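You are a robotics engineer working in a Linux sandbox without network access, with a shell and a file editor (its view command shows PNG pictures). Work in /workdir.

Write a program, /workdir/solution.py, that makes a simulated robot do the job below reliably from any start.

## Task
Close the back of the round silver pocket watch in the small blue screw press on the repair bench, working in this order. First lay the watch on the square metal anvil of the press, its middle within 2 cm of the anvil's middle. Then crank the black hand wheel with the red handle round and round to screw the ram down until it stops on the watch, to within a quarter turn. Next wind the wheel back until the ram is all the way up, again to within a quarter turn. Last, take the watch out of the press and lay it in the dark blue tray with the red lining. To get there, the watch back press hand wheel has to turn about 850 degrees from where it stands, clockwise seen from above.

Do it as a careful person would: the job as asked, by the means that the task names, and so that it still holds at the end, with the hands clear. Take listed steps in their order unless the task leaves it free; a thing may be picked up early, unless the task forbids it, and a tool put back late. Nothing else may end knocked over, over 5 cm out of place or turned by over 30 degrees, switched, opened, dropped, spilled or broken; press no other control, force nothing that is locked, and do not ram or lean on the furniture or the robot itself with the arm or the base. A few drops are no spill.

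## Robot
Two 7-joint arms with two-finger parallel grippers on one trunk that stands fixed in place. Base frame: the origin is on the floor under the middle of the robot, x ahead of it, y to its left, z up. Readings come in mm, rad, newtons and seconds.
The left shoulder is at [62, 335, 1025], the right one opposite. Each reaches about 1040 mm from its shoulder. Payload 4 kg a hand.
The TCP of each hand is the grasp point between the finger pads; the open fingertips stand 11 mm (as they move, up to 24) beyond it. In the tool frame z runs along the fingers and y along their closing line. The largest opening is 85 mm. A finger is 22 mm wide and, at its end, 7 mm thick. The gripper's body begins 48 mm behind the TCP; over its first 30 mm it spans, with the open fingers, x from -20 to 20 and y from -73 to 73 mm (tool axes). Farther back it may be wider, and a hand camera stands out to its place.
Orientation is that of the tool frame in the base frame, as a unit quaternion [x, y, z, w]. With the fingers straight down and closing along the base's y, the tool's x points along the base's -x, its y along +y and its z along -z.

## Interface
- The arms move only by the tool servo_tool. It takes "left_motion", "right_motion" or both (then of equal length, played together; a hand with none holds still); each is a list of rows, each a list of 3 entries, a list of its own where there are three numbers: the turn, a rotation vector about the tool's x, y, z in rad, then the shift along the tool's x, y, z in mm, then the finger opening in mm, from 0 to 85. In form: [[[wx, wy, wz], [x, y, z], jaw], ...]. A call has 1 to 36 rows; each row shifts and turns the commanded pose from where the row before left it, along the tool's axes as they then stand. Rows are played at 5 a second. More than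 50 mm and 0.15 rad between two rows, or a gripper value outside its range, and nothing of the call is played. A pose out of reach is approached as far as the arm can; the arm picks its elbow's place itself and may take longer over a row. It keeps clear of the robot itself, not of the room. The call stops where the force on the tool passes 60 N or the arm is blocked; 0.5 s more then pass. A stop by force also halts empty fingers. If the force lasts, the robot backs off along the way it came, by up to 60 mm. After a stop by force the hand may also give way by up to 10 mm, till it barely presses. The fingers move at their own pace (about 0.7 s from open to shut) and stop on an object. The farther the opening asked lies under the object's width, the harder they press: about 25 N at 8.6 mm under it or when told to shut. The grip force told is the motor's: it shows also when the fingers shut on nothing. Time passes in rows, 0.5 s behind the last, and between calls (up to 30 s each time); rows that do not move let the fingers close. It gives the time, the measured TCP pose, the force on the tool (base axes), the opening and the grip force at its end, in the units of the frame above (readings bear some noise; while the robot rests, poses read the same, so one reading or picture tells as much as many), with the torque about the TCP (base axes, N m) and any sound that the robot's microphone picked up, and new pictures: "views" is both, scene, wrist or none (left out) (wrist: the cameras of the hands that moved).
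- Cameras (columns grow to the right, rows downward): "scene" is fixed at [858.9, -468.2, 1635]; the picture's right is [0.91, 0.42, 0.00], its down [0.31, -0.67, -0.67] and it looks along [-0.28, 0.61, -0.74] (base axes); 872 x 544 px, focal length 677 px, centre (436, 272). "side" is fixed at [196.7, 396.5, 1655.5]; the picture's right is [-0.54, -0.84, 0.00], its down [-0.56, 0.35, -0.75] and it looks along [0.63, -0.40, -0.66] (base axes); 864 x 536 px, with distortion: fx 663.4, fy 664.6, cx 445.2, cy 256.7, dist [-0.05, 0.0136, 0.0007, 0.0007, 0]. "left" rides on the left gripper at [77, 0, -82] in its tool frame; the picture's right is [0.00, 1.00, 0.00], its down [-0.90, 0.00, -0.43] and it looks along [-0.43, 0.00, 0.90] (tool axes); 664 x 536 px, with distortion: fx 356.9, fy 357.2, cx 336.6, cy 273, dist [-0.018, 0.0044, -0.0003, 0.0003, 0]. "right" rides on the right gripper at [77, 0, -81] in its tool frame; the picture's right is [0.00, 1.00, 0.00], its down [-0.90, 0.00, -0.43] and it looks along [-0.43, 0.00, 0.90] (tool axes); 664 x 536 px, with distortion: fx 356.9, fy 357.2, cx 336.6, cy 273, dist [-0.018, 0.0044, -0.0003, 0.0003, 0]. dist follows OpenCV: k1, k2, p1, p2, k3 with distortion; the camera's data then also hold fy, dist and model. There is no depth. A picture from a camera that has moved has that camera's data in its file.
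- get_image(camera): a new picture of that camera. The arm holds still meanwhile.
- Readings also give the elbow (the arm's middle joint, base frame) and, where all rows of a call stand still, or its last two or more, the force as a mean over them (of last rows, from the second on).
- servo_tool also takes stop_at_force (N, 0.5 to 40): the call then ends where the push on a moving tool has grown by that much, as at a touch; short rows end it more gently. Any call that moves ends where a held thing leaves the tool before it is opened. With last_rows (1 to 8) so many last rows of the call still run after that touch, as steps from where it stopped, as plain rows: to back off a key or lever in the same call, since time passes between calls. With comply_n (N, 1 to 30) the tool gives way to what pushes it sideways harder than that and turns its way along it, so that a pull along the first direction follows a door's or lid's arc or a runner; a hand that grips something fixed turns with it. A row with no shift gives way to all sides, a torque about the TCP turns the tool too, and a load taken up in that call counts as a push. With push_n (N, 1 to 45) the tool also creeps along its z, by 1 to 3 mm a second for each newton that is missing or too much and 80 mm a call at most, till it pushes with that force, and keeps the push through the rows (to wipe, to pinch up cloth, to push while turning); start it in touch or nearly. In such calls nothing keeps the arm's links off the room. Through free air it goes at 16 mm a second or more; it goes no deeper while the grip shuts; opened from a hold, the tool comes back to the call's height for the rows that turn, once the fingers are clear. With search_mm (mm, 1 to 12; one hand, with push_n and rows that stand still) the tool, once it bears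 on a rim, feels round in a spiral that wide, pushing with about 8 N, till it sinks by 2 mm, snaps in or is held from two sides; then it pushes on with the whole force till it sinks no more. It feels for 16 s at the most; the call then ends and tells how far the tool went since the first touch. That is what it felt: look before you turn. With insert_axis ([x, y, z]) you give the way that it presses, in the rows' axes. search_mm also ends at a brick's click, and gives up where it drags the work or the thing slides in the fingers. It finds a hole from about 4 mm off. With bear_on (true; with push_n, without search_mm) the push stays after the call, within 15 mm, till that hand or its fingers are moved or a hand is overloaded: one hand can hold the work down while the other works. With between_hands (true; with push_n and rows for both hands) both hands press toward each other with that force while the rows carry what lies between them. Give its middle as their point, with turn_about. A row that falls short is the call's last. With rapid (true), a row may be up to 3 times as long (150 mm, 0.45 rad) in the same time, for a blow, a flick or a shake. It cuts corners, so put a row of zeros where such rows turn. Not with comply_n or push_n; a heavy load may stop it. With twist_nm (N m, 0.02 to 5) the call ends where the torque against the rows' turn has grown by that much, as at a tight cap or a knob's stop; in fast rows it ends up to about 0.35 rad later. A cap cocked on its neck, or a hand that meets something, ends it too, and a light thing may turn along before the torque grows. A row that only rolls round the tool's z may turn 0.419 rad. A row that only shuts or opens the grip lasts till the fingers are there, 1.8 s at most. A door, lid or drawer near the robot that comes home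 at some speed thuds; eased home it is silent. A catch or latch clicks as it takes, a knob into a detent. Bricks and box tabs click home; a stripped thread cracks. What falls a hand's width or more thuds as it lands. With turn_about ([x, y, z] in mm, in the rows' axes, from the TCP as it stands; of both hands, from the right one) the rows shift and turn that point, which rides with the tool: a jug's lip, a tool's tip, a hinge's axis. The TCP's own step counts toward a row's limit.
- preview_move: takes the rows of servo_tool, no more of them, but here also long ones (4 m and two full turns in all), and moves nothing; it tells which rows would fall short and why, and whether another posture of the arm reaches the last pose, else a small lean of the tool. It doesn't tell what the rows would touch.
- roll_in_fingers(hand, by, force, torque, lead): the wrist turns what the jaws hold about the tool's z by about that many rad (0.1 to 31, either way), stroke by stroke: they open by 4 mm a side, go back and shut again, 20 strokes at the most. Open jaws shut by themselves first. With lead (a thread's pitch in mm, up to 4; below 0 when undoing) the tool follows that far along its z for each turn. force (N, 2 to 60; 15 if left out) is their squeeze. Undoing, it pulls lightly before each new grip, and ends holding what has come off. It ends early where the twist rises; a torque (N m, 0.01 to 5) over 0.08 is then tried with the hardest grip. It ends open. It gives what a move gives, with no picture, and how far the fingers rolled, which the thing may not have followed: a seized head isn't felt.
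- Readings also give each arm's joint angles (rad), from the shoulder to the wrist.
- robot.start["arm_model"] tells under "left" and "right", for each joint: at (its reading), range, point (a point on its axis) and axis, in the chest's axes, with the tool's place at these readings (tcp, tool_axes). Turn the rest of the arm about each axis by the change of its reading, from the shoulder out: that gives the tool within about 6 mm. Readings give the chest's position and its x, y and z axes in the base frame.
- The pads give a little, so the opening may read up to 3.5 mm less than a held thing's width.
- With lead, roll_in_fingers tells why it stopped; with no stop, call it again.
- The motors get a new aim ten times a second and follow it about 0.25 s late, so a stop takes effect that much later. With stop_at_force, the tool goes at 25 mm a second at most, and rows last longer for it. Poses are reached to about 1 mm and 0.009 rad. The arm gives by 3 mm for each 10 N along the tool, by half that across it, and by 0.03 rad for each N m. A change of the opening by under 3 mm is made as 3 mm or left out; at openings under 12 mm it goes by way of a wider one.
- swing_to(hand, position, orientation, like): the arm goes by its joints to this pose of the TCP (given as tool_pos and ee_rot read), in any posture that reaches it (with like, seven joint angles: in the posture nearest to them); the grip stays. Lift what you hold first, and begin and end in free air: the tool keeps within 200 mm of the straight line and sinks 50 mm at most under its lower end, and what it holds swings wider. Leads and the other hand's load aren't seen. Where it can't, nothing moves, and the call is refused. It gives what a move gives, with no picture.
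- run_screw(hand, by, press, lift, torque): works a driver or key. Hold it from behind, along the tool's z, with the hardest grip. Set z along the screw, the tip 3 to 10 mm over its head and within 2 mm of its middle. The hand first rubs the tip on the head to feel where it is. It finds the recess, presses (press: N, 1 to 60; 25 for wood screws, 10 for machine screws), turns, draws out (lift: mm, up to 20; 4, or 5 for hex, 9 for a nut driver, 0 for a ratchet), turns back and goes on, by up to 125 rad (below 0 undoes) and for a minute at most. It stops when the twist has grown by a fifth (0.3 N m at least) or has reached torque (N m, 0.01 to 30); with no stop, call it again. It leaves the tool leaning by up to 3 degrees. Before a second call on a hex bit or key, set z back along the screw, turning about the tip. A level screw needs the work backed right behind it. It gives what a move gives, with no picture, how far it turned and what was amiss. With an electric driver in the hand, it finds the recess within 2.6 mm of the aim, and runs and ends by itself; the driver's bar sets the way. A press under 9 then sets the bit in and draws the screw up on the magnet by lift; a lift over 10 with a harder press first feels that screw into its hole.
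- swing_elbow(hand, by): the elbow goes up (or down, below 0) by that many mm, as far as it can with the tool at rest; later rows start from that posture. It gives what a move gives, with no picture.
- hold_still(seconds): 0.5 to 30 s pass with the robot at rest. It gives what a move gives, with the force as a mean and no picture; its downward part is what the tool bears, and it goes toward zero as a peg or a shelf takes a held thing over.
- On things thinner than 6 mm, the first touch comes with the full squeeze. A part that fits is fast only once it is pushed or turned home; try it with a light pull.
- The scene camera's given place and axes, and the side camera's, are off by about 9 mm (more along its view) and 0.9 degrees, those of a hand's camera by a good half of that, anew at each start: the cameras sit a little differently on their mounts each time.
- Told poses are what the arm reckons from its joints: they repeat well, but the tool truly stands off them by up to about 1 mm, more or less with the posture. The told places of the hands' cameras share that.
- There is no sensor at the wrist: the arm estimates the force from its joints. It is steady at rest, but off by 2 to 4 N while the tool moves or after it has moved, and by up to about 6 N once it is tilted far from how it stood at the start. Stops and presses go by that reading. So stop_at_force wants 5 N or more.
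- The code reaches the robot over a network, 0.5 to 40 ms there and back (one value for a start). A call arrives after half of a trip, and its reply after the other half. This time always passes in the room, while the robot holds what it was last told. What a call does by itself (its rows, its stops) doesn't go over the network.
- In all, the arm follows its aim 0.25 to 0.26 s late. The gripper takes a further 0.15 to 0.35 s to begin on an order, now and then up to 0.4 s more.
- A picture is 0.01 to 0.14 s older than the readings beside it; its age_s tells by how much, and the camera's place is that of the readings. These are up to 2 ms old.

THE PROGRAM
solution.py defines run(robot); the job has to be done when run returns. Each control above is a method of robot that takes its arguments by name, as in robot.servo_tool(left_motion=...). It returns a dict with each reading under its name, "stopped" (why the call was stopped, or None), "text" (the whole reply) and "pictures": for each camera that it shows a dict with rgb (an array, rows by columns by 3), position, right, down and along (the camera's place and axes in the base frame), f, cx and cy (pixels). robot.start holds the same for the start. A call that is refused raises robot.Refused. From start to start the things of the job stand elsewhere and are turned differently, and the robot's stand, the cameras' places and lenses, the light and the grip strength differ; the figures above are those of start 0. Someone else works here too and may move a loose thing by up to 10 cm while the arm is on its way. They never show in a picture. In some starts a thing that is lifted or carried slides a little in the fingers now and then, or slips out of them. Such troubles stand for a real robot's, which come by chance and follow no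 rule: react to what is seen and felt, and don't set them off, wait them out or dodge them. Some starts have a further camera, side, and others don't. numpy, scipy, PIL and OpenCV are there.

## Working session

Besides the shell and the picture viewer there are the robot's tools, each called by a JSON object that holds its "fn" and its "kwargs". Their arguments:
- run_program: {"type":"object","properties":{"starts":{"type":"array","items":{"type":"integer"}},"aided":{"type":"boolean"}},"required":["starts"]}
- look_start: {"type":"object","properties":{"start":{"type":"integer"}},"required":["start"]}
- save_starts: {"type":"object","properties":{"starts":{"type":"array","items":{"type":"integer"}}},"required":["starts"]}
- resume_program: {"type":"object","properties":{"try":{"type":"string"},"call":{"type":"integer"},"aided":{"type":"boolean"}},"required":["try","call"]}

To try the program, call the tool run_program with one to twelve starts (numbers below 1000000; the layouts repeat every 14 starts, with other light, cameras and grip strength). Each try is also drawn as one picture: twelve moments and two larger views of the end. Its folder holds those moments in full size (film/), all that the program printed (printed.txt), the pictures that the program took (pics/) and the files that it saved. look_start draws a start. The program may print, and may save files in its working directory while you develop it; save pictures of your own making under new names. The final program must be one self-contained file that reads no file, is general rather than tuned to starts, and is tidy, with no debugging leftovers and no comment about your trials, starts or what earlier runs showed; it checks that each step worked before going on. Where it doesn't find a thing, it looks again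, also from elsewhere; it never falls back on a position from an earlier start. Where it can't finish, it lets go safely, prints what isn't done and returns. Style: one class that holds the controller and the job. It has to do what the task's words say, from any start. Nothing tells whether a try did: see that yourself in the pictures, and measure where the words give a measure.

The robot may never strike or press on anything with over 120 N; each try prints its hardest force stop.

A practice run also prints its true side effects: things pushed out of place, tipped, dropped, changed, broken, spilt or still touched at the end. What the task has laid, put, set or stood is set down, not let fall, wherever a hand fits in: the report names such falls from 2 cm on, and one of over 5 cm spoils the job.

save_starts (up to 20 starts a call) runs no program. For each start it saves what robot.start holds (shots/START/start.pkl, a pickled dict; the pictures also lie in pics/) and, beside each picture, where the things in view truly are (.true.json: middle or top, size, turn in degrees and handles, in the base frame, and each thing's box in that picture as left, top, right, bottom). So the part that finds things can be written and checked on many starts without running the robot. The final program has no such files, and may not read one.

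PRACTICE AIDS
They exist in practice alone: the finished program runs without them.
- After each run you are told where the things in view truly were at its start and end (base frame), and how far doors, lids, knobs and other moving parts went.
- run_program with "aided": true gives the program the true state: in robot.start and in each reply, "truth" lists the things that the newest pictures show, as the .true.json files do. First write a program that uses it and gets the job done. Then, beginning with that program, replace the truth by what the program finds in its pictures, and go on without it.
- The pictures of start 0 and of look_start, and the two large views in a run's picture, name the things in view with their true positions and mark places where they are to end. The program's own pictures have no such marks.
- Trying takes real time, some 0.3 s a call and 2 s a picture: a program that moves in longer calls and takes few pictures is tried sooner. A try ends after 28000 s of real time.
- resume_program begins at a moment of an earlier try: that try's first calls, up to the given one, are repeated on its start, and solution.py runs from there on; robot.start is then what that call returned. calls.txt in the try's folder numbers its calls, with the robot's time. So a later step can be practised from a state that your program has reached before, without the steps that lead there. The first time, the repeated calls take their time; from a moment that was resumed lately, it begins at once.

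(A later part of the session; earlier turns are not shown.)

{"fn": "resume_program", "kwargs": {"try": "021_start7004", "call": 116}}

```text
start 7004: the program ran to its end; ended at 216 s after 0 calls; force stops 0; side effects: none; picture: runs/022_start7004/film.png
truly, at the start (base frame, mm): pocket watch middle [811.0, 123.0, 854.0], turned 139.0 degrees; watch press anvil top [834.0, 256.0, 876.0], turned -96.0 degrees; watch back press hand wheel middle [840.0, 255.0, 1038.0], turned to 180.0 degrees (shut 0.0, open 1300.0); finished repairs tray top [729.0, -101.0, 852.0], turned -2.0 degrees; gift plaque middle [550.0, -162.0, 852.0], turned -96.0 degrees; gift plaque middle [561.0, -53.0, 852.0], turned -96.0 degrees; pendant middle [548.0, -278.0, 855.0], turned 144.0 degrees; pocket watch middle [603.0, 255.0, 854.0], turned -91.0 degrees; pocket watch middle [593.0, 155.0, 854.0], turned -91.0 degrees; solder reel middle [629.0, -271.0, 860.0], turned 84.0 degrees
truly, at the end (base frame, mm): pocket watch middle [706.0, 130.0, 854.0], turned 145.0 degrees; watch press anvil top [834.0, 256.0, 876.0], turned -96.0 degrees; watch back press hand wheel middle [829.0, 256.0, 1038.0], turned to 0.2 degrees (shut 0.0, open 1300.0); finished repairs tray top [729.0, -101.0, 852.0], turned -2.0 degrees; pocket watch middle [593.0, 155.0, 854.0], turned -91.0 degrees; pocket watch middle [603.0, 255.0, 854.0], turned -91.0 degrees; engraving pen middle [829.0, 7.0, 936.0], turned -96.0 degrees; watch back press ram middle [834.0, 256.0, 948.0], slid to 0.0 (shut 0.0, open 36.0); engraving pen switch middle [829.0, 9.0, 1018.0], slid to -0.0 (shut 0.0, open 2.0); gift plaque middle [561.0, -53.0, 852.0], turned -96.0 degrees; finished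 repairs tray middle [729.0, -101.0, 858.0], turned -2.0 degrees; engraving pen cord middle [949.0, 26.0, 869.0]; gift plaque middle [550.0, -162.0, 852.0], turned -96.0 degrees; repair bench second upper drawer middle [657.0, 99.0, 582.0], slid to 0.0 (shut 0.0, open 340.0); soldering station switch middle [816.0, -195.0, 875.0], slid to -0.0 (shut 0.0, open 2.0); demagnetiser key middle [857.0, 424.0, 892.0], slid to -0.0 (shut 0.0, open 2.0)
truly, parts that move: watch back press hand wheel turns from 0 (shut) to 1300 (open) degrees: 180 at the start, 0 to 1055.6 on the way, 0.2 at the end; watch back press ram slides from 0 (shut) to 36 (open) mm: 5 at the start, 0 to 29.3 on the way, 0 at the end; cell tester probe arm turns from -2 (shut) to 95 (open) degrees: 95 at the start, 95 to 95 on the way, 95 at the end; watch box lid turns from 0 (shut) to 105 (open) degrees: -0 at the start, -0 to -0 on the way, -0 at the end; demagnetiser key slides from 0 (shut) to 2 (open) mm: -0 at the start, -0 to -0 on the way, -0 at the end; engraving pen switch slides from 0 (shut) to 2 (open) mm: -0 at the start, -0 to -0 on the way, -0 at the end; watch box lid turns from 0 (shut) to 105 (open) degrees: -0 at the start, -0 to -0 on the way, -0 at the end; watch box lid turns from 0 (shut) to 105 (open) degrees: -0 at the start, -0 to -0 on the way, -0 at the end
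stopped in row 9 (left hand): the held thing left the tool; the commanded pose is now the measured one
time: 216.0
left_tool_pos: [687.8, 114.3, 908.1]
left_ee_rot: [0.862, -0.046, 0.505, 0.025]
left_contact_force: [-0.4, 0.3, 0.2]
left_moment: [0.14, -0.14, 0.11]
left_finger_gap: 31.9
left_grasp_force: 0.1
left_joint angles: [0.141, 0.78, -0.49, 1.99, -0.691, -0.855, 0.627]
left_elbow: [351.9, 295.0, 1326.0]
right_tool_pos: [363.1, -334.9, 1184.4]
right_ee_rot: [0.001, 1.0, 0.0, 0.002]
right_contact_force: [-0.6, -0.8, 0.2]
right_moment: [0.13, -0.22, 0.0]
right_finger_gap: 85.2
right_grasp_force: 0.1
right_joint angles: [1.799, -0.445, 1.162, 1.461, 0.424, 1.841, 2.585]
right_elbow: [109.0, -498.9, 1407.0]
left joints allow a turn about the tool's z of: [5.934, -5.585]
chest position: [0.1, -0.3, 1024.9]
chest axes: [[1.0, -0.0001, 0.0], [0.0001, 1.0, 0.0], [0.0, 0.0, 1.0]]
stopped in row 9 (left hand): the held thing left the tool; the commanded pose is now the measured one
```

```bash
cd /workdir; cp dev/final_v1.py solution.py; cmp solution.py runs/021_start7004/solution.py && echo restored
```

```text
restored
```

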